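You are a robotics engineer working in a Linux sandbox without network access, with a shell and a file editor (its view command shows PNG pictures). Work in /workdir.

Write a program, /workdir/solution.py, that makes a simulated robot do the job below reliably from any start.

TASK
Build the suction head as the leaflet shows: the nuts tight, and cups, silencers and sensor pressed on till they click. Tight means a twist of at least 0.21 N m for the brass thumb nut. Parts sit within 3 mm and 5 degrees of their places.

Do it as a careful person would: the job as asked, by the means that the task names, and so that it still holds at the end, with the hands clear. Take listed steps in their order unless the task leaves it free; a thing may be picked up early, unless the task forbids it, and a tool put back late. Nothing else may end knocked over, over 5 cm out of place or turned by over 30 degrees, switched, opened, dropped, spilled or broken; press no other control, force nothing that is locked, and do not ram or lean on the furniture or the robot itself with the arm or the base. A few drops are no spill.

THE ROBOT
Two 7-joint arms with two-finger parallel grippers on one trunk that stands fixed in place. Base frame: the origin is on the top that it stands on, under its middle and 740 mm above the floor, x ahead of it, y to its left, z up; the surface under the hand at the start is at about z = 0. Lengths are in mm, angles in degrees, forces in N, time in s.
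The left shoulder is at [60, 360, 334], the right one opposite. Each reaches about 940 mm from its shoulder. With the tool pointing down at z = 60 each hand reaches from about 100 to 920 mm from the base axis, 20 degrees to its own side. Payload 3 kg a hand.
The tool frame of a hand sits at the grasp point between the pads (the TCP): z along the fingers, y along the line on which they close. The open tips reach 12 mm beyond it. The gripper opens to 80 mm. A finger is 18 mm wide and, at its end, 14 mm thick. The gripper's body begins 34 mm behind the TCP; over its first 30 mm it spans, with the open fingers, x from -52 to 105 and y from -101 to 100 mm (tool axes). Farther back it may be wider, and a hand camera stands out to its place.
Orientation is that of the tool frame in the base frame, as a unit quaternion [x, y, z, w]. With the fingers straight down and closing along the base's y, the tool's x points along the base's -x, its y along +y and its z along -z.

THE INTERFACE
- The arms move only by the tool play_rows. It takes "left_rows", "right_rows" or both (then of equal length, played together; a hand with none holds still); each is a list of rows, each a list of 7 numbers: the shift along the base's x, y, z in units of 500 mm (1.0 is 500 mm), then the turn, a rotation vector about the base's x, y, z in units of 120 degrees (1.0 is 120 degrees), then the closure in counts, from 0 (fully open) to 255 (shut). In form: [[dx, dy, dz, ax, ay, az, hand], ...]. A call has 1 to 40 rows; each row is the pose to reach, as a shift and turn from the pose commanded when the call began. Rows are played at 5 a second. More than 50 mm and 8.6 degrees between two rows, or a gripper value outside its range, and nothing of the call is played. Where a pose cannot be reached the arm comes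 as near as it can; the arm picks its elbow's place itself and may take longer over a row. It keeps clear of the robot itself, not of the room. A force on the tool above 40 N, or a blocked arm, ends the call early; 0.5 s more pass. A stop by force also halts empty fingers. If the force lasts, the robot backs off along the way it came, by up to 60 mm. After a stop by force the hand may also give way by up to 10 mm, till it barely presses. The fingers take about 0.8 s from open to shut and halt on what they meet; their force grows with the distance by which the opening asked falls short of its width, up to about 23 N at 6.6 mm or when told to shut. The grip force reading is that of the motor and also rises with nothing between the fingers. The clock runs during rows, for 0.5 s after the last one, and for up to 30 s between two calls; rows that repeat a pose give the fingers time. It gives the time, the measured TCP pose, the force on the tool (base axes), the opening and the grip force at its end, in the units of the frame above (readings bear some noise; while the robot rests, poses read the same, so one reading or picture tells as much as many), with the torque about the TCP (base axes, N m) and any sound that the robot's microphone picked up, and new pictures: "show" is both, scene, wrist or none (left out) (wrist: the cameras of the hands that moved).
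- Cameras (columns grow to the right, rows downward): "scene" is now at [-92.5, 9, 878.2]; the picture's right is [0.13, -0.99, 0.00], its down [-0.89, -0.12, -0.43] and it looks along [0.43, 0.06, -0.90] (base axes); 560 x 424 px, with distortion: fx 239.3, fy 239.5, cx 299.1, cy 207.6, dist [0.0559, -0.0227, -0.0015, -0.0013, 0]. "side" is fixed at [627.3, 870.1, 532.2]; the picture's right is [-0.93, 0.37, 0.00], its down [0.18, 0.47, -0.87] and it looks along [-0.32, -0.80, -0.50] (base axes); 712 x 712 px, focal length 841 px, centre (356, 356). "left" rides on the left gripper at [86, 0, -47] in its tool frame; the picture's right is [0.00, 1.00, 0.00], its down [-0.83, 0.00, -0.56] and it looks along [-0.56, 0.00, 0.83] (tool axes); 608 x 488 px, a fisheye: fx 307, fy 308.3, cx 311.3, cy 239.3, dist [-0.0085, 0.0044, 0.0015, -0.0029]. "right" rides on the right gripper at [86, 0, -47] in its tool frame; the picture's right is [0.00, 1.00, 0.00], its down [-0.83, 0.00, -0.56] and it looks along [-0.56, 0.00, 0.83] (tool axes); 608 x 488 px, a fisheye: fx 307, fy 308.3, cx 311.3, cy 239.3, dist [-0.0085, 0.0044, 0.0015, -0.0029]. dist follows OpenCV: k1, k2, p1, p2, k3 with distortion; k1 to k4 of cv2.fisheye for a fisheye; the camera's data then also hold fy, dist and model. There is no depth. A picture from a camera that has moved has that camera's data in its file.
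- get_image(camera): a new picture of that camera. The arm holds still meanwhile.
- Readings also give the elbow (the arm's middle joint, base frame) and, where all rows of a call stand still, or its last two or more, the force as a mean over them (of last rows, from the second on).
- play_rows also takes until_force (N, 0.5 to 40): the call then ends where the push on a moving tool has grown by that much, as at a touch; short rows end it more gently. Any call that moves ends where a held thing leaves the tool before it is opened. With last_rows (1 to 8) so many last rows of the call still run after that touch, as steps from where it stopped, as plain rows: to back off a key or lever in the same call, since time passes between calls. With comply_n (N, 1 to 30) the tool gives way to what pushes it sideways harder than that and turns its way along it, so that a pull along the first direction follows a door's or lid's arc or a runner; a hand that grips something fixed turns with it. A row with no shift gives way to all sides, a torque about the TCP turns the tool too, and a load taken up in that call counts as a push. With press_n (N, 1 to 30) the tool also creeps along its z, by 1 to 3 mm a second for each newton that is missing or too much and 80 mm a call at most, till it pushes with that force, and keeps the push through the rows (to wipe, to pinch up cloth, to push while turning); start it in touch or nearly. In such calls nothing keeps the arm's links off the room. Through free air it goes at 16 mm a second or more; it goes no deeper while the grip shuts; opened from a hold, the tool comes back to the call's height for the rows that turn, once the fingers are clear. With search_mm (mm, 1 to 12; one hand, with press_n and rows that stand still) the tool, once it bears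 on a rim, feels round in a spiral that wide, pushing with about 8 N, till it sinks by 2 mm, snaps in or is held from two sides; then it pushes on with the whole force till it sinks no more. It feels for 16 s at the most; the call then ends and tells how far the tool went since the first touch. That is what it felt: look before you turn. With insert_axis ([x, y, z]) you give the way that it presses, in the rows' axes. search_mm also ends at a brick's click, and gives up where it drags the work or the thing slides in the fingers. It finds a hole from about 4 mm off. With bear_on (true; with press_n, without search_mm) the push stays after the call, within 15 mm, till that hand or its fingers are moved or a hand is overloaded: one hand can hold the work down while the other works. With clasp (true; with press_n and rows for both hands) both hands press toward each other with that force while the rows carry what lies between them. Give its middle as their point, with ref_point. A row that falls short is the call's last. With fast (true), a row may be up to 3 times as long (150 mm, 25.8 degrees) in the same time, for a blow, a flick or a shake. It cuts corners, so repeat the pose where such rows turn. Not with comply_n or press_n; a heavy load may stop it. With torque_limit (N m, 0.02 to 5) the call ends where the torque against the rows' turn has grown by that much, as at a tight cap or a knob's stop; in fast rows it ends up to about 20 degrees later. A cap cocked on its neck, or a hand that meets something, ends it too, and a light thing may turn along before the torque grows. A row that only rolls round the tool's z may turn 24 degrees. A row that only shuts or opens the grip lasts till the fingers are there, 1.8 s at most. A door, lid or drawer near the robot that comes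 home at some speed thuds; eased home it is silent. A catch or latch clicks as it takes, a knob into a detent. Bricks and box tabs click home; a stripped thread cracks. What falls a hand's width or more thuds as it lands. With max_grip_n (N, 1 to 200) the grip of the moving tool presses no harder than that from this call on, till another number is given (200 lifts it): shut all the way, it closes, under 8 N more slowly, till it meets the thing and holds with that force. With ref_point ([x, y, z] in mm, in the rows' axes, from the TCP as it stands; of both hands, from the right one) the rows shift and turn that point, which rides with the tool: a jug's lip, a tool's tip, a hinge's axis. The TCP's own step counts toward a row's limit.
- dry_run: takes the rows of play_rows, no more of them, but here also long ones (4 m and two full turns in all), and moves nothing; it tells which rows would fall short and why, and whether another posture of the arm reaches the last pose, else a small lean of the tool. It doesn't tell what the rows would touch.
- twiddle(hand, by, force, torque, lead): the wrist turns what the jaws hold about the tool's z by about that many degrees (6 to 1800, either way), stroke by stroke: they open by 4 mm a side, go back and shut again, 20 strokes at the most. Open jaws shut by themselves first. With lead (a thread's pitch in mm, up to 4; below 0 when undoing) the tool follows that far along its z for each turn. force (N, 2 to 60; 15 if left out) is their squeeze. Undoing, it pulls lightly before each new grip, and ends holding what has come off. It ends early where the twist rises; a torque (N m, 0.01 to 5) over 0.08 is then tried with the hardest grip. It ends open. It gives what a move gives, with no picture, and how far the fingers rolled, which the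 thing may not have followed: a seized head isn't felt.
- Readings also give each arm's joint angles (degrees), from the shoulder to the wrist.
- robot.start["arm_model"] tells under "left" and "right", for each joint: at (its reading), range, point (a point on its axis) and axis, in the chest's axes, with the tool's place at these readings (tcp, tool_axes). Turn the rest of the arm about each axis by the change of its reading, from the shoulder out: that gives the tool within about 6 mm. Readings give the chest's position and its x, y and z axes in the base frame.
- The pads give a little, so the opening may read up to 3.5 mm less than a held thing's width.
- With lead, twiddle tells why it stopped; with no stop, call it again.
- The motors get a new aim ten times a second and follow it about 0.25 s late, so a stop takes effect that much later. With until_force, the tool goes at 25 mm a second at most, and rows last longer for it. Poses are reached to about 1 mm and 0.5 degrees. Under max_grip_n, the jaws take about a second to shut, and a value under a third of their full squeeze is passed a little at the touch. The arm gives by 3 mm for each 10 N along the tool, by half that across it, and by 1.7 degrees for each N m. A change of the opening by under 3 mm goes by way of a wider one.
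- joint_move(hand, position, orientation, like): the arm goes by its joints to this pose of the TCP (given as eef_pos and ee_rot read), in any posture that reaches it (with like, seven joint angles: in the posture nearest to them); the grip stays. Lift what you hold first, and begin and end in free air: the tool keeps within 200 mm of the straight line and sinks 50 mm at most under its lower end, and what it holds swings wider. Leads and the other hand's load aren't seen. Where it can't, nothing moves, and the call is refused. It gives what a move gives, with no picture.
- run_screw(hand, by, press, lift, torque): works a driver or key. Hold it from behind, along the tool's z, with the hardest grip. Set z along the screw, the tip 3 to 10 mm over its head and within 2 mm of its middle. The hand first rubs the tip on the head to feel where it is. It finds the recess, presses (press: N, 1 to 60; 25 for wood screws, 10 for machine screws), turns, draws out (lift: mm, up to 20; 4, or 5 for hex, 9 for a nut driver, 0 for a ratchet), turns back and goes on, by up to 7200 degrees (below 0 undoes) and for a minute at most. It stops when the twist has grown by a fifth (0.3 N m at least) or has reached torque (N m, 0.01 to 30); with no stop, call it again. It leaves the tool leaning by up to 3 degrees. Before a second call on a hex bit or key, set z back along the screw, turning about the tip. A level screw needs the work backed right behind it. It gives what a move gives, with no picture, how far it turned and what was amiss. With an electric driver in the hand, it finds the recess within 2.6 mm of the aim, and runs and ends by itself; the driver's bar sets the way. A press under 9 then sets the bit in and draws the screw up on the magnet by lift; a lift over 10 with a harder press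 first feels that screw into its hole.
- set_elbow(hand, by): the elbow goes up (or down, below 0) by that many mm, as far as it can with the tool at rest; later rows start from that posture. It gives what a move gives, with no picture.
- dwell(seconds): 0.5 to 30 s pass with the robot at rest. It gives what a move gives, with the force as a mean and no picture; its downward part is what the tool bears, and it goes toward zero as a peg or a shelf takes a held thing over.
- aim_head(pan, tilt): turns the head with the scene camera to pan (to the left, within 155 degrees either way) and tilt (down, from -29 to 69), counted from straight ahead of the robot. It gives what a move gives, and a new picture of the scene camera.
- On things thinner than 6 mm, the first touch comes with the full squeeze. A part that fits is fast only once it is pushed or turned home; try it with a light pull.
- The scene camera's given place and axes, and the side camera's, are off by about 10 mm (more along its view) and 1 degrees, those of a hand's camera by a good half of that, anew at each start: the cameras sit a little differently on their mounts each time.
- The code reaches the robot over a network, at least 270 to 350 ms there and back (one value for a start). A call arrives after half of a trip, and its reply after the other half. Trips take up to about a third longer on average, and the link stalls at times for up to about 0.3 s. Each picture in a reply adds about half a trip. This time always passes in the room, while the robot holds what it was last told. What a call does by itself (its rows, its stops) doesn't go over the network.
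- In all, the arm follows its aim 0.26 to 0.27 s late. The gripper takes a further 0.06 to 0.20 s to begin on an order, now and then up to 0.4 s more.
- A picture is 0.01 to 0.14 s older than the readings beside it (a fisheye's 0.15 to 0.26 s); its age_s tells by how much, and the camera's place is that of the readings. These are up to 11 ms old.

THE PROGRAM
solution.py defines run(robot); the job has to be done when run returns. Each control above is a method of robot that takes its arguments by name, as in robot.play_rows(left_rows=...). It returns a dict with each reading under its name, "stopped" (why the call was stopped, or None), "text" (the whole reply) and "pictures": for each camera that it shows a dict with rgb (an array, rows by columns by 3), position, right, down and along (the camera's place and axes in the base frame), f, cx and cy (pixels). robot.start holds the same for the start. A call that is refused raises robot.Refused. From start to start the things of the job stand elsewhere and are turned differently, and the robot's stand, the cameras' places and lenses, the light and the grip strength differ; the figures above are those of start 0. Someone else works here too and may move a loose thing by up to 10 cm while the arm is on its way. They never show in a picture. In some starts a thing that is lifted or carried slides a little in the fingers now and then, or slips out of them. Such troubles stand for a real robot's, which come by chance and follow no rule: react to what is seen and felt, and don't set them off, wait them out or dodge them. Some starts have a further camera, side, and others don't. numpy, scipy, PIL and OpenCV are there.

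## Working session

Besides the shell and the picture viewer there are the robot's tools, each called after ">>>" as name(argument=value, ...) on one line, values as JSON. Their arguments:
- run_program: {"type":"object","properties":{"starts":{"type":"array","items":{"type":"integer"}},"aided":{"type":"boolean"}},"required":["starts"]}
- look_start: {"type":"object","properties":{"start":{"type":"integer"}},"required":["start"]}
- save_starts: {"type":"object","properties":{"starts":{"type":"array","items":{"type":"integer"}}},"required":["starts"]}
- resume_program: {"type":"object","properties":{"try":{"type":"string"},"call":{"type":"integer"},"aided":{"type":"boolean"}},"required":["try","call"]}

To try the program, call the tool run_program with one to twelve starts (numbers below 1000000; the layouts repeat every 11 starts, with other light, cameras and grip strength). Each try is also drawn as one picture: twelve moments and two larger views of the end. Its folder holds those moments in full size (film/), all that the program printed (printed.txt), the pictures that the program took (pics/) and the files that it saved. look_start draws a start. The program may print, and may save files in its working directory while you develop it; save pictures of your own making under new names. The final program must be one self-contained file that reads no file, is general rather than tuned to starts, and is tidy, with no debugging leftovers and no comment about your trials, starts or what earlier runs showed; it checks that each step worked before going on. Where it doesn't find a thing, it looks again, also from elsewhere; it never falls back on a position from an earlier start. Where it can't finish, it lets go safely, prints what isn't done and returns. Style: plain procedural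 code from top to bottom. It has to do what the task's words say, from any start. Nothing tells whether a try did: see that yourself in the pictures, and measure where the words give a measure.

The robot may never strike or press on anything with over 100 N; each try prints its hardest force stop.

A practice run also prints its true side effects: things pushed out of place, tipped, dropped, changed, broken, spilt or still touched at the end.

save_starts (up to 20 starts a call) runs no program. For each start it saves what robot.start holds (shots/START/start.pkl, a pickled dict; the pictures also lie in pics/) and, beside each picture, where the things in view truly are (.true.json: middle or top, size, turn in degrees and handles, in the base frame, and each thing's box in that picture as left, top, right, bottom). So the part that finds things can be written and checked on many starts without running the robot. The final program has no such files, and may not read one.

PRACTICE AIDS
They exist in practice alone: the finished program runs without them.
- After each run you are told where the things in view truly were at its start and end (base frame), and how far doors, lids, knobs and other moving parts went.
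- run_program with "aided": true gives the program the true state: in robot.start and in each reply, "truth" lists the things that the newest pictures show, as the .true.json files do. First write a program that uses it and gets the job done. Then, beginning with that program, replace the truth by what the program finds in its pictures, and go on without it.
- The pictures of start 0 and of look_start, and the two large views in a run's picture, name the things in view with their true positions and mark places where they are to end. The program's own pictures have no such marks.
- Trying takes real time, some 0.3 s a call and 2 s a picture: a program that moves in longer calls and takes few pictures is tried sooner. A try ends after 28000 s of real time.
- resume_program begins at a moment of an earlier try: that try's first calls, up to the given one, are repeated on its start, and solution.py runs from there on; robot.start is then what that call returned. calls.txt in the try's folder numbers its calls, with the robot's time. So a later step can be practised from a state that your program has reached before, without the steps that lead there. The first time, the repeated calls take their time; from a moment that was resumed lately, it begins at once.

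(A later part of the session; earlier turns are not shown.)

```bash
cd /workdir; cat src/d_move.py
```

```text
# ---------------------------------------------------------------- reach and clearance

def surface_points(boxes, spacing):
    points = []
    for matrix, half, _ in boxes:
        lattice = np.stack(np.meshgrid(*[np.linspace(-h, h, int(np.ceil(2 * h / spacing)) + 1) for h in half]), -1).reshape(-1, 3)
        points.append(apply(matrix, lattice[(np.abs(lattice) > half - 1e-6).any(1)]))
    return np.vstack(points)


# The gripper's body, the flange above it, the cable's plug, and the camera with its bracket.
BODY_POINTS = np.vstack([surface_points([box(frame(), xs, (-wide, wide), zs)], spacing) for xs, wide, zs, spacing in (
    ((-19.5, 19.5), 100, (-34, -48), 7), ((-23, 23), 103, (-55, -105), 17), ((-31, 31), 55, (-55, -105), 17),
    ((-40, 40), 95, (-112, -150), 20), ((-53, -20), 19, (-45, -105), 14), ((66, 108), 24, (-42, -90), 14),
    ((20, 100), 24, (-55, -105), 17))])


def hand_points(opening):
    """Points all over a gripper with its tapered fingers and its camera, in the tool's frame."""
    finger = surface_points([box(frame(), (-9, 9), (0, 26), (FINGERTIPS, -34))], 5)
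    finger[:, 1] = opening / 2 + finger[:, 1] * np.interp(finger[:, 2], (-23, -5.5), (1, 0.55))
    return np.vstack([finger, finger * (1, -1, 1), BODY_POINTS])


def part_points(kind):
    if kind == "plate":
        return surface_points(part_boxes(kind, frame()), 10)
    return np.vstack([ring(0, 0, z0 + share * (z1 - z0), r0 + share * (r1 - r0), 16)
                      for z0, r0, z1, r1, _ in SHAPES[kind] for share in np.linspace(0, 1, int((z1 - z0) / 6) + 2)])


def obstacles(job, without=None):
    solids = sight_blockers(job) + job["fittings"] + job["boards"]
    for matrix, half, _ in job["boards"]:
        xs, ys = (66 * (np.arange(count) - (count - 1) / 2) for count in np.rint(half[:2] / 33))
        solids += [post(matrix, x, y, 8, (4, 13)) for x in xs for y in ys if min(half[:2]) > 35]
    return solids + [solid for part in job["parts"] if part is not without for solid in part_boxes(part["kind"], part["frame"])]


def clearance(poses, points, solids):
    """The least gap, up to 20 mm, that points in the tool's frame keep from the solids over some poses."""
    least = 20.0
    for pose in poses:
        placed = apply(tool_frame(pose), points)
        low, high = placed.min(0) - 20, placed.max(0) + 20
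        for solid in solids:
            middle, half = solid[0][:3, 3], np.abs(solid[0][:3, :3]) @ solid[1]
            if (middle + half > low).all() and (middle - half < high).all():
                least = distance_to(solid, placed[placed[:, 2] < middle[2] + half[2] + 20]).min(initial=least)
    return least


def lowest(pose, points):
    return apply(tool_frame(pose), points)[:, 2].min()


def bearing(hand, pose):
    return np.degrees(np.arctan2(pose[1] - SHOULDER[hand][1], pose[0] - SHOULDER[hand][0]))


def wrist_turn(hand, pose):
    """About how far the last joint is from the middle of its range at a pose."""
    return wrap(pose[3] - bearing(hand, pose) + 45 * SIDE[hand])


def awkwardness(hand, pose):
    """A cost for poses near the arm's limits; infinite for those that are surely beyond them."""
    wrist = apply(tool_frame(pose), (0, 0, -210)) - (*SHOULDER[hand], 334)
    if not 240 < length(wrist) < 830 or abs(wrist_turn(hand, pose)) > 160:
        return np.inf
    return abs(length(wrist) - 470) / 25 + max(abs(length(wrist) - 510) - 190, 0) / 3 + (wrist_turn(hand, pose) / 45) ** 2


def arm_at(model, joints):
    """The joints' points and axes and the tool's frame for some joint angles."""
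    matrix, points, axes = frame(), [], []
    for point, axis, change in zip(model["points"], model["axes"], np.radians(joints - model["at"])):
        points.append(apply(matrix, point))
        axes.append(matrix[:3, :3] @ axis)
        step = np.eye(4)
        step[:3, :3] = cv2.Rodrigues(axis * change)[0]
        step[:3, 3] = point - step[:3, :3] @ point
        matrix = matrix @ step
    return np.array(points), np.array(axes), matrix @ model["tool"]


def arm_follows(job, hand, poses):
    """Whether the arm can go from where it is through the poses, with its wrist and forearm clear of things."""
    model, joints = job["arms"][hand], np.array(job["reply"][hand + "_joint angles"])
    solids = sight_blockers(job)[len(stand_boxes()):] + job["fittings"]
    for pose in poses:
        goal = tool_frame(pose)
        for attempt in range(25):
            points, axes, tool = arm_at(model, joints)
            error = np.r_[(goal[:3, 3] - tool[:3, 3]) / 300, cv2.Rodrigues(goal[:3, :3] @ tool[:3, :3].T)[0].ravel()]
            if length(error) < 0.006:
                break
            jacobian = np.vstack([np.cross(axes, tool[:3, 3] - points).T / 300, axes.T])
            for _ in range(2):
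                inverse = jacobian.T @ np.linalg.inv(jacobian @ jacobian.T + 1e-3 * np.eye(6))
                nudged = joints + 0.01 * np.sign(inverse @ error)
                jacobian[:, (nudged < model["low"]) | (nudged > model["high"])] = 0
            drift = np.clip(joints, model["low"] + 15, model["high"] - 15) - joints - joints * (0, 0, 0.2, 0, 0.1, 0, 0)
            joints = joints + np.degrees(inverse @ error) + (attempt == 0) * 0.5 * (drift - inverse @ jacobian @ drift)
            joints = np.clip(joints, model["low"], model["high"])
        else:
            return False
        links = np.vstack([apply(goal, [(0, 0, -160), (0, 0, -200), (0, 0, -240)]), np.linspace(points[3], points[5], 6),
                           points[5] + 60 * axes[5], points[5] - 60 * axes[5]])
        if links[:, 2].min() < 65 or any(distance_to(solid, links).min() < 60 for solid in solids):
            return False
    return True


# ---------------------------------------------------------------- paths

def shifted(pose, offset):
    return np.asarray(pose, float) + np.r_[offset, 0, 0]


def turned(pose, angle):
    return np.asarray(pose, float) + (0, 0, 0, angle, 0)


def backed_off(pose, distance):
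    return shifted(pose, -distance * tool_frame(pose)[:3, 2])


def straight(start, end, step=25.0):
    """The poses after start on the direct way to end."""
    change = np.asarray(end, float) - start
    change[3] = wrap(change[3])
    count = int(max(length(change[:3]) / step, length(change[3:]) / 7.5)) + 1
    return [start + change * index / count for index in range(1, count + 1)]


def swing(hand, start, end):
    """The poses after start on the way to end that keeps off the shoulder and within the wrist's range."""
    poses = np.linspace(start, end, 400)
    outward = poses[:, :2] - SHOULDER[hand]
    radii = length(outward)
    poses[:, :2] += outward * (np.maximum(radii, np.minimum(np.linspace(radii[0], radii[-1], 400), 340)) / radii - 1)[:, None]
    poses[:, 3] = np.linspace(wrist_turn(hand, start), wrist_turn(hand, end), 400) + bearing(hand, poses.T) - 45 * SIDE[hand]
    changes = np.diff(poses, axis=0)
    rows = np.r_[0, np.cumsum(np.maximum(length(changes[:, :3]) / 40, length(changes[:, 3:]) / 7.5))]
    return list(poses[np.searchsorted(rows, np.linspace(0, rows[-1], int(rows[-1]) + 2)[1:]).clip(0, 399)])


def route(hand, start, end, points, solids):
    """A clear way up, across and down from start to end for points in the tool's frame, or None."""
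    start, end = np.asarray(start, float), np.asarray(end, float)
    hub = np.array([380, 100 * SIDE[hand], 330])
    for floor, by_hub in ((85, False), (115, False), (145, False), (200, False), (145, True), (290, True)):
        first, last = (shifted(pose, (0, 0, max(floor - lowest(pose, points), 0))) for pose in (start, end))
        corners = [first] + [np.r_[hub, first[3:]], np.r_[hub, last[3:]]] * by_hub + [last]
        across = [pose for here, there in zip(corners, corners[1:]) for pose in swing(hand, here, there)]
        up = straight(start, first) + [first] if first[2] > start[2] else []
        down = [last] + straight(last, end) if last[2] > end[2] else []
        needed = 15 if floor < 145 else max(min(15, clearance([first, last], points, solids) - 1), 1)
        if clearance(across, points, solids) > needed and clearance(up + down, points, solids) > 0.5:
            return up + across + down
    return None


def look_pose(target, distance, yaw, slant):
    """The pose from which the hand's camera looks at a target, at a slant from straight down."""
    pose = np.array([0, 0, 0, yaw, CAMERA_LEAN - slant])
    return shifted(pose, target - apply(tool_frame(pose) @ CAMERA_ON_TOOL, (0, 0, distance)))


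# ---------------------------------------------------------------- moving

def pose_now(job, hand):
    tool = measured_tool(job["reply"], hand)
    return np.array([*tool[:3, 3], yaw_of(tool), wrap(tilt_of(tool) - 180)])


def closure(opening):
    return int(round(255 * (1 - np.clip(opening, 0, 80) / 80)))


def rows_for(job, hand, poses):
    now, rows, last = measured_tool(job["reply"], hand), [], np.zeros(3)
    for pose in poses:
        turn = Rotation.from_matrix(tool_frame(pose)[:3, :3] @ now[:3, :3].T).as_rotvec(degrees=True)
        last = turn - 360 * turn / length(turn) if length(turn - last) > 180 else turn
        rows.append([*((pose[:3] - now[:3, 3]) / 500).tolist(), *(last / 120).tolist(), closure(job["opening"][hand])])
    return rows


def play(job, **arguments):
    try:
        job["reply"] = job["robot"].play_rows(**arguments)
    except job["robot"].Refused as refusal:
        return "refused: %s" % refusal
    job["sounds"] += " " + str(job["reply"].get("heard", ""))
    return job["reply"]["stopped"]


def move(job, hand, poses, look=False, **options):
    """Takes a hand through poses, and a picture at their end if asked. Returns why it was stopped, or None."""
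    poses = list(poses) + [poses[-1]] * (2 * look)
    while True:
        poses = straight(pose_now(job, hand), poses[0], 45) + poses[1:]
        rows = list(itertools.takewhile(lambda row: length(np.array(row[3:6])) < 1.45, rows_for(job, hand, poses[:40])))
        last, poses = poses[len(rows) - 1], poses[len(rows):]
        stopped = play(job, show="wrist" if look and not poses else "none", **{hand + "_rows": rows}, **options)
        if stopped or not has_arrived(job, hand, last, 12):
            return stopped or "fell short"
        if not poses:
            return None


def move_to(job, hand, pose, step=25.0, **options):
    return move(job, hand, straight(pose_now(job, hand), pose, step), **options)


def settle(job, hand, pose, within=0.9):
    """Feels its way to a pose nearby, and makes up for what the arm misses it by. Returns why it was stopped, or None."""
    for _ in range(3):
        stopped = move_to(job, hand, pose, step=4, until_force=4)
        if stopped or has_arrived(job, hand, pose, within):
            break
    return stopped


def set_grip(job, hand, opening):
    """Opens or shuts the jaws in place and returns the opening that they come to."""
    job["opening"][hand] = opening
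    play(job, **{hand + "_rows": [[0, 0, 0, 0, 0, 0, closure(opening)]] * 2})
    return job["reply"][hand + "_opening"]


def view_now(job, hand):
    if hand not in job["reply"]["pictures"]:
        job["reply"] = dict(job["reply"], pictures=job["robot"].get_image(camera=hand)["pictures"])
    return make_view(job["reply"], hand, job["mounts"][hand])


def has_arrived(job, hand, pose, within):
    return length(pose_now(job, hand)[:3] - pose[:3]) < within and length(wrap(pose_now(job, hand)[3:] - pose[3:])) < 4


def travel(job, hand, pose, look=False):
    """Takes an empty hand to a pose by a clear way, and tells whether it got there."""
    way = route(hand, pose_now(job, hand), pose, hand_points(job["opening"][hand]), obstacles(job))
    return bool(way) and arm_follows(job, hand, way) and not move(job, hand, way, look)


def is_parked(job, hand):
    return has_arrived(job, hand, np.array(PARKED[hand]), 20)


def park(job, hand):
    """Takes a hand out of the way, and unwinds its arm."""
    parked = np.array(PARKED[hand], float)
    if not is_parked(job, hand) and not travel(job, hand, parked):
        here = pose_now(job, hand)
        move_to(job, hand, shifted(here, (0, 0, max(320 - here[2], 0))), until_force=10)
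        if pose_now(job, hand)[2] > 250:
            move(job, hand, swing(hand, pose_now(job, hand), parked))
    if pose_now(job, hand)[2] > 250 and length(np.subtract(job["reply"][hand + "_joint angles"], EASY_POSTURE[hand])) > 75:
        try:
            job["reply"] = job["robot"].joint_move(hand=hand, position=parked[:3].tolist(), like=EASY_POSTURE[hand],
                                                   orientation=Rotation.from_matrix(tool_frame(parked)[:3, :3]).as_quat().tolist())
        except job["robot"].Refused:
            pass


def other_hand(hand):
    return HANDS[hand == "left"]


# ---------------------------------------------------------------- looking around

def look_with_both(job, poses):
    """Moves both hands together, high above everything, and returns their views from there."""
    ways = {hand: swing(hand, pose_now(job, hand), np.array(poses[hand])) for hand in HANDS}
    count = max(len(way) for way in ways.values()) + 2
    play(job, show="wrist", **{hand + "_rows": rows_for(job, hand, (way + [way[-1]] * count)[:count]) for hand, way in ways.items()})
    return [view_now(job, hand) for hand in HANDS]


def look_from(job, hand, poses):
    park(job, other_hand(hand))
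    job["opening"][hand] = 80
    return [view_now(job, hand) for pose in poses if travel(job, hand, pose, look=True)]


def overview_poses(x, y, height):
    return {hand: look_pose((x, y * SIDE[hand], 0), height, 0, 0) for hand in HANDS}


def survey(job):
    """Finds the manifold, calibrates the hand cameras on it and maps the table. Tells whether that worked."""
    far = [view_now(job, hand) for hand in HANDS]
    for x, y, height in ((380, 330, 450), (330, 200, 500), (480, 420, 480)):
        near = look_with_both(job, overview_poses(x, y, height))
        guess = guess_manifold(near)
        if guess is None:
            continue
        base = frame((guess[0], guess[1], 0), guess[2])
        job["fixed"] = stand_boxes() + manifold_boxes(base) + part_boxes("leaflet", base @ frame((150, 0, 0)))
        far += look_with_both(job, PARKED)
        for hand in HANDS:
            side = SIDE[hand]
            poses = [look_pose(apply(base, (along, side * aside, 60)), distance, side * yaw, slant) for along, aside, distance, yaw, slant
                     in ((-10, 0, 280, 20, 28), (-20, 0, 230, -35, 0), (10, 0, 280, -150, 28), (0, 110, 290, -90, 38))]
            near += look_from(job, hand, poses + [look_pose((330, 330 * side, 0), 330, -50 * side, 0)])
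        if all(sum(view["hand"] == hand for view in near) >= 4 for hand in HANDS):
            base, job["mounts"], misfit = calibrate(near, guess)
            if misfit < 0.8:
                break
        for hand in HANDS:
            park(job, hand)
    else:
        return False
    views = [dict(view, camera=camera_frame(view["tool"], job["mounts"][view["hand"]])) for view in far + near]
    job["base"] = base
    job["fixed"] = stand_boxes() + manifold_boxes(base) + find_leaflet(views, base)
    job["fittings"] = ([post(base, x, y, 9.5, (58, 65)) for x, y in NIPPLES] + [post(base, x, y, 4, (65, 77)) for x, y in NIPPLES]
                       + [post(base, x, y, 4, (58, 72)) for x, y in STUDS])
    job["boards"] = find_boards(views, base, job["fixed"])
    for seat, (_, x, y, z, yaw) in zip(job["seats"], SEATS):
        seat["frame"] = base @ frame((x, y, z), yaw)
    for kind in HEIGHT:
        add_parts(job, kind, views, base[:2, 3], 660)
    return True


def views_around(job, place, count, slant):
    """Fresh views of a place from different sides, by the hand that is nearer."""
    hand = min(HANDS, key=lambda hand: abs(length(place[:2] - SHOULDER[hand]) - 480) + 150 * is_parked(job, hand))
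    views, sides = [], []
    poses = [look_pose((place[0], place[1], 20), distance, yaw, slant) for distance in (240, 340) for yaw in range(0, 360, 30)]
    poses = [pose for pose in poses if awkwardness(hand, pose) < np.inf]
    while poses and len(views) < count:
        turn = wrist_turn(hand, pose_now(job, hand))
        poses.sort(key=lambda pose: abs(wrist_turn(hand, pose) - turn) + 2 * pose[2])
        pose = poses.pop(0)
        if all(abs(wrap(pose[3] - side)) > 80 for side in sides):
            seen = look_from(job, hand, [pose])
            views, sides = views + seen, sides + [pose[3]] * len(seen)
    return views


def look_again(job, lost):
    """Looks afresh at the loose parts around where one was thought to be."""
    forget(job, lost)
    place = middle_of(lost)
    views = views_around(job, place, 3, 25)
    blockers = sight_blockers(job)
    for part in list(job["parts"]):
        if length(middle_of(part)[:2] - place[:2]) < 150 and sum(in_sight(view, grip_point(part), blockers) for view in views) > 1:
            if refit(part, views, blockers, 1.5, 1)["score"] < least_score(part):
                forget(job, part)
    for lift in (0, MANIFOLD_TOP):
        for lacking in missing_kinds(job):
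            add_parts(job, lacking, views, place[:2], 220, lift)


def search_everywhere(job, kind):
    """Goes over the whole table, and looks under the manifold's edges, till no part of a kind is lacking."""
    base = job["base"]
    for x, y, slant in ((-170, 0, 25), (0, 160, 50), (0, -160, 50), (90, 0, 40), (-60, 0, 50), (0, 430, 25), (0, -430, 25)):
        if kind in missing_kinds(job):
            place = apply(base, (x, y, 0))
            views = views_around(job, place, 3, slant)
            for lift in (0, MANIFOLD_TOP):
                for lacking in missing_kinds(job):
                    add_parts(job, lacking, views, place[:2], 350, lift)


def forget(job, part):
    job["parts"] = [other for other in job["parts"] if other is not part]
```

```bash
cd /workdir; cat src/e_plan.py
```

```text
# ---------------------------------------------------------------- planning how to carry a part

def grips_on(part):
    """The ways to lay the pads on a part. A square grip holds it well enough to be turned or fitted."""
    kind, heading = part["kind"], yaw_of(part["frame"])
    point, depth = grip_point(part), GRIP_DEPTH[kind]
    if kind == "plate":
        ways = [(cost + 3 * extra, apply(part["frame"], (30, side * aside, 54)), heading + turn, pitch, extra, aside < 30)
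                for turn in (90, -90) for pitch in (0, 15, -15, 30) for extra in (0, 8)
                for side, aside, cost in ((1, 0, 0), (1, 26, 20), (-1, 26, 20), (1, 38, 40), (-1, 38, 40), (1, 48, 90), (-1, 48, 90))]
    elif part["tilt"] % 180:
        ways = [(cost + extra, at, heading + turn, pitch, extra, True) for cost, at in ((0, point), (8, middle_of(part) + (0, 0, 5)))
                for turn in (0, 180) for pitch in range(-30, 56, 5) for extra in ((-7, -3, 1, 5) if kind == "cup" else (1, 5, 9))]
        ways += [(8 + extra, middle_of(part), heading + turn, pitch, extra, False)
                 for turn in range(0, 360, 30) for pitch in (0, 20, -20, 35, 50) for extra in (2, 8)]
    else:
        pitches = (0, 10, -10, 20, -20, 30, 40, 50) if part["tilt"] == 0 else (0, -15, -25, 25, 35, 45, 55)
        ways = [(2 * abs(extra - depth), point, yaw, pitch, extra, True)
                for yaw in range(0, 360, 15) for pitch in pitches for extra in sorted({depth, min(depth + 8, 9)})]
    return [{"cost": cost, "pose": backed_off(np.array([*at, yaw, pitch]), extra), "square": square, "slacks": (16, 8)}
            for cost, at, yaw, pitch, extra, square in ways]


def edge_grips_on(part):
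    """Ways to get a standing part out of a corner: the fingers stop just short of it and creep on, to pinch it with their edges."""
    if part["kind"] == "plate":
        return [{"cost": abs(aside), "pose": np.array([*apply(part["frame"], (30, aside, 72.5)), yaw_of(part["frame"]) + turn, 0]),
                 "square": False, "slacks": (16, 14), "creep": (0, 0, -2.5)} for turn in (90, -90) for aside in (0, 26, -26)]
    top, grips = apply(part["frame"], (0, 0, HEIGHT[part["kind"]] - 1.5)), []
    for yaw, pitch in itertools.product(range(0, 360, 2), (3, 6, 10, 20, -3, -10)):
        pose, side = np.array([0, 0, 0, yaw, pitch]), np.sign(pitch)
        grips.append({"cost": 0, "pose": shifted(pose, top - apply(tool_frame(pose), (10 * side, 0, 8.5))), "square": False,
                      "slacks": (4.5,), "creep": apply(frame(yaw=yaw), (-5 * side, 0, 0))})
    return grips if part["tilt"] == 0 else []


def clear_grips(part, grips, solids):
    """Those of the grips on a part for which the open hand has room."""
    kind, clear, hands = part["kind"], [], {}
    solids = [solid for solid in solids if distance_to(solid, middle_of(part)) < 220]
    surface = part_points(kind)
    for grip in grips:
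        pose = grip["pose"]
        held = np.linalg.inv(tool_frame(pose)) @ part["frame"]
        points = apply(held, surface)
        width = 2 * np.abs(points[(np.abs(points[:, 0]) < 13) & (points[:, 2] < 13), 1]).max(initial=2)
        for slack in grip["slacks"]:
            opening = round(width + slack)
            if opening not in hands:
                hands[opening] = hand_points(opening)
            room = clearance([pose], hands[opening], solids) if lowest(pose, hands[opening]) > 1.5 else 0
            if 0 < room < 20 and pose[4]:
                room = min(room, clearance([backed_off(pose, back) for back in (15, 30, 50)], hands[opening], solids))
            if room > (6 if slack == 16 else 0.5 if "creep" in grip else 2):
                clear.append(dict(grip, cost=grip["cost"] + 150 / room + (16 - slack) / 2, held=held, width=width, opening=opening))
                break
    return clear


def carried_points(kind, grip):
    return np.vstack([hand_points(grip["width"]), apply(grip["held"], part_points(kind))])


def way_out(part, grip, solids):
    """The poses that free a gripped part from under any overhang and lift it, or None."""
    pose, load, hand = grip["pose"], apply(grip["held"], part_points(part["kind"])), hand_points(grip["width"])
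    solids = [solid for solid in solids if distance_to(solid, pose[:3]) < 260]
    raised = shifted(pose, (0, 0, 4))
    least = min(clearance([raised], load, solids) - 0.5, 4)
    for slide in (0, 12, 25, 45, 70, 95):
        ways = []
        for direction in range(0, 360, 30) if slide else [0]:
            aside = shifted(raised, apply(frame(yaw=direction), (slide, 0, 0)))
            level, lift = straight(raised, aside, 12), straight(aside, shifted(aside, (0, 0, 65)), 17)
            room = clearance(lift, load, solids)
            if room > 4 and clearance(level, load, solids) > least and clearance(level + lift, hand, solids) > 1.5:
                ways.append((room, [raised] + (level + [aside]) * bool(slide) + lift))
        if ways:
            return max(ways, key=lambda way: way[0])[1]
    return None


def pitch_for(kind, held, tilt):
    """The hand's pitch at which a held part has a tilt about the line that the jaws close on."""
    return wrap(tilt - 180 - np.degrees(np.arctan2(held[0, 2], held[2, 2])))


def seated_pose(held, seat, yaw):
    """The hand's pose when the part that it holds is in a seat. Only a round part leaves the yaw free."""
    pose = np.array([0, 0, 0, 0, pitch_for(seat["kind"], held, 0)])
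    pose[3] = yaw_of(seat["frame"]) - yaw_of(tool_frame(pose) @ held) if seat["kind"] == "plate" else yaw
    return shifted(pose, seat["frame"][:3, 3] - (tool_frame(pose) @ held)[:3, 3])


def set_down_pose(kind, held, spot, yaw, pitch):
    pose = np.array([0, 0, 0, yaw, pitch], float)
    points = apply(tool_frame(pose) @ held, part_points(kind))
    return shifted(pose, np.r_[spot[:2] - points.mean(0)[:2], -points[:, 2].min()])


def free_spots(job, hand, place, solids):
    """Roomy spots on the table near a place, the handiest first."""
    grid = table_grid(job["base"][:2, 3], 500, 20).reshape(-1, 3)
    room = np.min([distance_to(solid, grid + (0, 0, z)) for solid in solids for z in (5, 50)], axis=0)
    cost = (length(grid - place) / 8 + np.abs(length(grid[:, :2] - SHOULDER[hand]) - 480) / 4 - np.minimum(room, 130)
            + 1e6 * ((room < 60) | (grid[:, 0] < 150) | (grid[:, 0] > job["base"][0, 3] + 280) | (length(grid - place) < 50)))
    spots = []
    while cost.min() < 1e5 and len(spots) < 3:
        spots.append(grid[cost.argmin()])
        cost[length(grid - spots[-1]) < 100] = 1e6
    return spots


def purposes(part, grip, seat):
    """What a grip is good for, as (cost, the hand's pitch at the end, the seat or None for the table)."""
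    kind, pitch, held = part["kind"], grip["pose"][4], grip["held"]
    options = [(120 + abs(pitch) / 2 + 40 * (part["tilt"] != 0), pitch, None)]
    if not grip["square"]:
        return options
    if part["tilt"] == 0:
        if seat and abs(pitch) <= (0 if kind == "nut" else 20):
            options.append((1.5 * abs(pitch), pitch, seat))
        return options
    for tilt in (0, 7, -7) if part["tilt"] != 180 else (100, -100, 110, -110):
        end = pitch_for(kind, held, tilt)
        if -45 < end < 72:
            options.append((max(abs(pitch - 8), abs(end - 8)) / 2 + abs(tilt) % 100, end, None))
    return options


def endings(job, hand, kind, grip, pitch, seat, spots, solids):
    """The poses, handiest first, at which the hand could let go of a part in its seat or on the table."""
    if seat:
        yaws = {"plate": [0], "nut": yaw_of(job["base"]) + STROKE / 2 + np.array([90, -90])}.get(kind, range(0, 360, 15))
        poses = [(0, seated_pose(grip["held"], seat, yaw)) for yaw in yaws]
    else:
        poses = [(10 * rank, set_down_pose(kind, grip["held"], spot, yaw, pitch))
                 for rank, spot in enumerate(spots) for yaw in range(0, 360, 30)]
    ranked, points = [], hand_points(grip["width"] + 9)
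    for cost, pose in poses:
        cost += awkwardness(hand, pose) + abs(wrist_turn(hand, pose) - wrist_turn(hand, grip["pose"])) / 15
        if kind == "nut" and seat and wrist_turn(hand, pose) - STROKE < -155:
            continue
        if cost < np.inf and lowest(pose, points) > 2:
            room = 20 if kind == "nut" and seat else clearance([pose] + [backed_off(pose, 22), backed_off(pose, 45)] * bool(pitch), points, solids)
            if room > 2:
                ranked.append((cost + 100 / room, pose))
    return [pose for _, pose in sorted(ranked, key=lambda entry: entry[0])]


def plans(job, part, seat, grips):
    """Yields ways to bring a part to a seat, or else a step nearer to it (upright, or into the open), best first."""
    kind, solids = part["kind"], obstacles(job, part)
    options = []
    for grip in clear_grips(part, grips, solids):
        for hand in HANDS:
            now = pose_now(job, hand)
            cost = (grip["cost"] + awkwardness(hand, grip["pose"]) + 4 * is_parked(job, hand)
                    + abs(wrist_turn(hand, grip["pose"]) - wrist_turn(hand, now)) / 15
                    + sum(25 for failed in job["failed"] if length(failed[:3] - grip["pose"][:3]) < 20
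                          and length(wrap(failed[3:] - grip["pose"][3:])) < 25))
            for extra, pitch, goal in purposes(part, grip, seat):
                reach = awkwardness(hand, np.r_[goal["frame"][:3, 3], bearing(hand, goal["frame"][:, 3]) - 45 * SIDE[hand], 0]) if goal else 0
                options.append((cost + extra + reach, hand, grip, pitch, goal))
    spots, setbacks = {}, {}
    for cost, hand, grip, pitch, goal in sorted(options, key=lambda option: option[0]):
        sort = (hand, round(grip["pose"][4]), round(pitch), goal is None)
        if cost == np.inf or setbacks.get(sort, 0) >= 4:
            continue
        setbacks[sort] = setbacks.get(sort, 0) + 1
        if goal is None and hand not in spots:
            spots[hand] = free_spots(job, hand, middle_of(part), solids)
        ends = endings(job, hand, kind, grip, pitch, goal, spots.get(hand), solids)
        hover = backed_off(grip["pose"], 50)
        approach = ends and route(hand, pose_now(job, hand), hover, hand_points(grip["opening"]), obstacles(job))
        if not approach or not arm_follows(job, hand, approach + [grip["pose"]]):
            continue
        out = way_out(part, grip, solids)
        for end in ends[:3 if goal else 10] if out else []:
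            carry = route(hand, out[-1], shifted(end, (0, 0, HOVER)), carried_points(kind, grip), solids)
            finish = [end] + [turned(end, -STROKE)] * (kind == "nut" and bool(goal))
            if carry and arm_follows(job, hand, approach + [grip["pose"]] + out + carry + finish):
                yield {"hand": hand, "seat": goal, "grip": grip, "approach": approach, "carry": out + carry, "finish": finish, "cost": cost}
                break
```

```bash
cd /workdir; cat src/f_do.py
```

```text
# ---------------------------------------------------------------- taking and setting down

def in_reach(job, plan):
    """Asks the robot whether the hand can go the whole way of a plan."""
    hand, poses = plan["hand"], []
    for way, ends in ((plan["approach"], [plan["grip"]["pose"]]), (plan["carry"], plan["finish"])):
        poses += way[::-(len(way) // 18 + 1)][::-1] + ends
    try:
        return hand + " hand would fall short" not in job["robot"].dry_run(**{hand + "_rows": rows_for(job, hand, poses)})
    except job["robot"].Refused:
        return False


def choose_plan(job, part, seat):
    for hand in HANDS:
        if abs(job["reply"][hand + "_joint angles"][2]) > 90:
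            park(job, hand)
    for grips in (grips_on(part), edge_grips_on(part)):
        for plan in itertools.islice(plans(job, part, seat, grips), 40):
            park(job, other_hand(plan["hand"]))
            if in_reach(job, plan):
                return plan
    return None


def holds(job, hand, grip):
    return max(grip["width"] - 5, 2) < job["reply"][hand + "_opening"] < grip["width"] + 2.5


def let_go(job, hand, grip):
    """Opens the jaws, draws the hand back and returns its view from there."""
    set_grip(job, hand, max(grip["width"], job["reply"][hand + "_opening"]) + 9)
    move_to(job, hand, backed_off(pose_now(job, hand), 45), step=5, look=True, until_force=10)
    return view_now(job, hand)


def held_as(job, hand, part, grip):
    """A part's frame in the tool's frame, once the shut jaws have drawn it to their middle."""
    held = grip["held"].copy()
    middle = (30 * (part["kind"] == "plate"), 0, HEIGHT[part["kind"]] / 2)
    pose = np.r_[pose_now(job, hand)[:3], grip["pose"][3:]]
    held[:3, 3] += (local(tool_frame(pose), apply(part["frame"], middle)) - apply(held, middle)) * (1, 0, 1)
    return held


def take(job, part, plan):
    """Goes to a part, makes sure of its place and grips it. Returns the grip as it came out, or None."""
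    hand, grip = plan["hand"], plan["grip"]
    job["opening"][hand] = grip["opening"]
    if move(job, hand, plan["approach"], look=True):
        job["failed"].append(grip["pose"])
        return park(job, hand)
    view, blockers, before = view_now(job, hand), sight_blockers(job), part["frame"]
    if in_sight(view, grip_point(part), blockers):
        near, wide = refit(part, [view], blockers, 1.5, 2), refit(part, [view], blockers, 6, 4)
        seen = wide if wide["score"] > near["score"] + 0.04 else near
        if seen["score"] < least_score(part):
            job["failed"].append(grip["pose"])
            return look_again(job, part)
        part.update(seen)
    change = part["frame"] @ np.linalg.inv(before)
    pose = np.r_[apply(change, grip["pose"][:3]), grip["pose"][3] + yaw_of(change), grip["pose"][4]]
    if length(pose[:3] - grip["pose"][:3]) > 3 or abs(yaw_of(change)) > 5:
        return None
    above = backed_off(pose, 14 if "creep" in grip else 24)
    if not settle(job, hand, above, (grip["opening"] - grip["width"]) / 7) and not settle(job, hand, pose):
        if "creep" in grip:
            move_to(job, hand, shifted(pose, grip["creep"]), step=0.8, until_force=4)
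        set_grip(job, hand, 0)
        if holds(job, hand, grip):
            forget(job, part)
            return dict(grip, pose=pose, held=held_as(job, hand, part, dict(grip, pose=pose)))
        set_grip(job, hand, grip["opening"])
    move_to(job, hand, plan["approach"][-1], step=15)
    job["failed"].append(grip["pose"])
    return look_again(job, part)


def set_down(job, hand, kind, grip, end):
    """Lowers a held part onto the table, lets go of it and notes where it is."""
    move_to(job, hand, shifted(end, (0, 0, -5)), step=3, until_force=2.5)
    view = let_go(job, hand, grip)
    matrix = tool_frame(end) @ grip["held"]
    x, y, _ = apply(matrix, (0, 0, HEIGHT[kind] / 2))
    part = fit_part(kind, [view], sight_blockers(job), (x, y, yaw_of(matrix)), 0, 0, (8, 8, 5 * (kind == "plate")), 4)
    job["parts"].append(part)
    if part["score"] < least_score(part) + 0.05 or matrix[2, 2] < 0.9:
        look_again(job, part)


def put_aside(job, hand, kind, grip):
    """Ends a carry that went wrong: sets down on the table what the hand still holds, or else looks for it."""
    if job["reply"][hand + "_opening"] > 2:
        move_to(job, hand, shifted(pose_now(job, hand), (0, 0, HOVER)), step=5, until_force=15)
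        here, solids = pose_now(job, hand), obstacles(job)
        spots = free_spots(job, hand, here[:3], solids)
        for end in endings(job, hand, kind, dict(grip, pose=here), grip["pose"][4], None, spots, solids):
            way = route(hand, here, shifted(end, (0, 0, HOVER)), carried_points(kind, grip), solids)
            if way and arm_follows(job, hand, way + [end]):
                if not move(job, hand, way) and job["reply"][hand + "_opening"] > 2:
                    return set_down(job, hand, kind, grip, end)
                break
    here = pose_now(job, hand)
    if job["reply"][hand + "_opening"] > 2:
        move_to(job, hand, shifted(here, (0, 0, -lowest(here, carried_points(kind, grip)))), step=5, until_force=3)
        let_go(job, hand, grip)
    return look_again(job, {"kind": kind, "frame": frame((here[0], here[1], 0))})


# ---------------------------------------------------------------- pressing parts in

def has_clicked(job):
    return job["sounds"].rfind("snap") > job["sounds"].rfind("pop")


def feel_in(job, hand, force, width):
    """Feels around for the way in, and pushes the held part home."""
    play(job, press_n=force, search_mm=width, insert_axis=[0, 0, -1], **{hand + "_rows": [[0, 0, 0, 0, 0, 0, 255]] * 10})


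def press_in(job, hand, kind, end):
    """Lowers a held part into its seat and presses it home. Tells whether it went in."""
    def is_home(within):
        return has_clicked(job) if kind in CLICKS else length(pose_now(job, hand)[:3] - end[:3]) < within

    job["sounds"] = ""
    if not settle(job, hand, shifted(end, (0, 0, ENTRY[kind] + 3))):
        move_to(job, hand, shifted(end, (0, 0, -3)), step=2.5, until_force=5)
    for width, within in ((4, 2), (7, 7)):
        if not is_home(within):
            feel_in(job, hand, 14, width)
    return is_home(7)


# ---------------------------------------------------------------- the thumb nuts

def resists_pull(job, hand):
    """Takes the load off a held part, pulls lightly at it and tells whether it stays."""
    load = job["reply"][hand + "_ft_force"][2]
    if load > 2:
        move_to(job, hand, shifted(pose_now(job, hand), (0, 0, 0.3 * load)))
    here = pose_now(job, hand)
    return bool(move_to(job, hand, shifted(here, (0, 0, 4)), step=0.7, until_force=3)) and has_arrived(job, hand, here, 1.5)


def start_thread(job, hand, end):
    """Sets a held nut on its stud. Tells whether the thread took."""
    for width in (0, 3, 5):
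        settle(job, hand, shifted(end, (0, 0, ENTRY["nut"] + 3)))
        if not move_to(job, hand, np.r_[end[:2], OVER_WALL - 1, end[3:]], step=1, until_force=4):
            return resists_pull(job, hand)
        if width:
            feel_in(job, hand, 6, width)
            move_to(job, hand, turned(shifted(pose_now(job, hand), (0, 0, -1.5)), -STROKE / 2), torque_limit=0.2)
        if resists_pull(job, hand):
            return True
    return False


def new_hold(job, hand, pose):
    """Opens the jaws around a nut and brings them to a pose: up first, then round, then down."""
    set_grip(job, hand, NUT_OPENING)
    here = pose_now(job, hand)
    top = max(here[2], pose[2])
    first, last = np.r_[pose[:2], top, here[3], 0], np.r_[pose[:2], top, pose[3:]]
    move(job, hand, [first] + straight(first, last) + [last, pose] * int(top > pose[2] + 1))


def spin_nut(job, hand, hold, strokes):
    """Runs a nut down in wide strokes, with the gripper's body over the plate's wall."""
    start = turned(hold, STROKE / 2)
    for done in range(0, strokes, 4):
        new_hold(job, hand, start)
        job["opening"][hand] = 0
        forth = rows_for(job, hand, [turned(start, -angle) for angle in np.linspace(0, STROKE, 5)])
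        back = [row[:6] + [closure(NUT_OPENING)] for row in forth[::-1]]
        play(job, **{hand + "_rows": forth + (back + forth) * min(strokes - done - 1, 3)})
        if job["reply"][hand + "_opening"] < 20:
            break


def gap_under_nut(job, hand, hold, seat):
    """Feels with the fingertips how far a nut is above its seat."""
    level = seat["frame"][2, 3] + HEIGHT["nut"] + FINGERTIPS
    above = np.r_[hold[:2], level + 14, hold[3:]]
    new_hold(job, hand, above)
    set_grip(job, hand, 10)
    move_to(job, hand, shifted(above, (0, 0, -17)), step=1.5, until_force=3)
    gap = pose_now(job, hand)[2] - level
    move_to(job, hand, above)
    return gap


def twist_nut(job, hand, hold):
    """Tightens a nut in short strokes with a deep grip, reading the twist. Tells whether that is well over TIGHT."""
    x, y, _ = local(job["base"], hold[:3])
    start, twists = np.array([*hold[:2], BESIDE_WALL, hold[3] + 8 * np.sign(x * y) + 18, 0]), [0, 0, 0]
    for stroke in range(12):
        new_hold(job, hand, start)
        settle(job, hand, start, 0.6)
        set_grip(job, hand, 0)
        for _ in range(9):
            if play(job, **{hand + "_rows": [[0, 0, 0, 0, 0, -4 / 120, 255]]}) or length(job["reply"][hand + "_ft_force"]) > 25:
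                break
            twists.append(job["reply"][hand + "_moment"][2])
            if sorted(twists)[-3] > TIGHT + 0.07:
                return True
        if stroke == 2 and max(twists) < 0.15:
            break
    return sorted(twists)[-3] > TIGHT + 0.02


def tighten(job, hand, hold, seat):
    """Runs a started nut down its stud and tightens it. Tells whether it is then tight and down on the plate."""
    gap = THREAD
    for _ in range(5):
        spin_nut(job, hand, hold, max(round(gap / ADVANCE), 0) + 1)
        before, gap = gap, gap_under_nut(job, hand, hold, seat) - 0.3
        if gap < -1.5 or gap > max(before - 0.5, 1.5):
            break
        if gap < 0.6 and twist_nut(job, hand, hold):
            return True
    return False


def screw_on(job, hand, seat, end):
    """Screws a held nut onto its stud. Tells whether it is on; if not, the jaws are shut on whatever is there."""
    if not start_thread(job, hand, end):
        return False
    hold = np.array([*seat["frame"][:2, 3], OVER_WALL, end[3] - STROKE / 2, 0])
    seat["slack"] = not tighten(job, hand, hold, seat)
    if seat["slack"]:
        new_hold(job, hand, hold)
        set_grip(job, hand, 0)
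    return not seat["slack"] or resists_pull(job, hand)


# ---------------------------------------------------------------- the whole job

def seat_score(job, views, seat):
    """How well some views bear out that a part sits in a seat."""
    def frame_of(numbers):
        return seat["frame"] @ frame(numbers)

    others = dict(job, filled=[other for other in job["filled"] if other is not seat])
    return match(seat["kind"], views, sight_blockers(others), frame_of, (0, 0, 0), (1, 1, 1), 2)[1]


def bring(job, part, seat):
    """Has one go at bringing a part to a seat, or a step nearer to it. Tells whether there was a way to try."""
    plan = choose_plan(job, part, seat)
    grip = plan and take(job, part, plan)
    if not grip:
        return bool(plan)
    kind, hand, seat, end = part["kind"], plan["hand"], plan["seat"], plan["finish"][0]
    end = seated_pose(grip["held"], seat, end[3]) if seat else end
    if move(job, hand, plan["carry"], look=True) or not holds(job, hand, grip):
        put_aside(job, hand, kind, grip)
    elif not seat:
        set_down(job, hand, kind, grip, end)
    elif not (screw_on(job, hand, seat, end) if kind == "nut" else press_in(job, hand, kind, end)):
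        put_aside(job, hand, kind, grip)
    else:
        score = seat_score(job, [let_go(job, hand, grip)], seat)
        if kind == "nut" or score > UNSEEN or seat_score(job, views_around(job, middle_of(seat), 3, 25), seat) > UNSEEN:
            job["seats"] = [other for other in job["seats"] if other is not seat]
            job["filled"].append(seat)
        else:
            look_again(job, seat)
    return True


def clear_the_way(job):
    """Moves into the open the loose parts that the hand could not get at once the earlier ones are on."""
    for part in list(job["parts"]):
        near = min(distance_to(solid, middle_of(part)) for solid in manifold_boxes(job["base"])) < 130
        if near and not part.get("stays") and any(part is other for other in job["parts"]):
            earlier = list(HEIGHT)[:list(HEIGHT).index(part["kind"]) + 1]
            later = dict(job, filled=job["filled"] + [seat for seat in job["seats"] if seat["kind"] in earlier],
                         parts=[other for other in job["parts"] if other["kind"] not in earlier[:-1]])
            part["stays"] = any(plans(later, part, None, grips_on(part))) or not bring(job, part, None)


def fit_all(job, kind):
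    """Fills the seats of one kind, from the side of the hand that is at work."""
    for _ in range(6 + 4 * still_needed(job, kind)):
        if not still_needed(job, kind):
            return
        if not any(part["kind"] == kind for part in job["parts"]):
            search_everywhere(job, kind)
        clear_the_way(job)
        parts, seats = (sorted((thing for thing in job[things] if thing["kind"] == kind), key=lambda thing: thing["frame"][1, 3],
                               reverse=bool(is_parked(job, "right"))) for things in ("parts", "seats"))
        if not any(bring(job, part, seats[0]) for part in parts):
            return


def arm_models(start):
    return {hand: {"at": np.array(model["at"]), "low": np.array(model["range"])[:, 0], "high": np.array(model["range"])[:, 1],
                   "points": np.array(model["point"]) + start["chest position"], "axes": np.array(model["axis"]),
                   "tool": measured_tool(start, hand)} for hand, model in start["arm_model"].items()}


def run(robot):
    job = {"robot": robot, "reply": robot.start, "sounds": "", "arms": arm_models(robot.start),
           "opening": {hand: 80 for hand in HANDS}, "mounts": {hand: np.zeros(6) for hand in HANDS},
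           "fixed": stand_boxes(), "fittings": [], "boards": [], "parts": [], "failed": [],
           "seats": [{"kind": seat[0]} for seat in SEATS], "filled": []}
    if survey(job):
        for kind in HEIGHT:
            fit_all(job, kind)
            if still_needed(job, kind):
                break
    for hand in HANDS:
        park(job, hand)
    undone = ["%d x %s not fitted" % (still_needed(job, kind), kind) for kind in HEIGHT if still_needed(job, kind)]
    undone += ["a nut is not tight" for seat in job["filled"] if seat.get("slack")]
    print("Not done: " + ", ".join(undone) if undone else "The suction head is built.")
```

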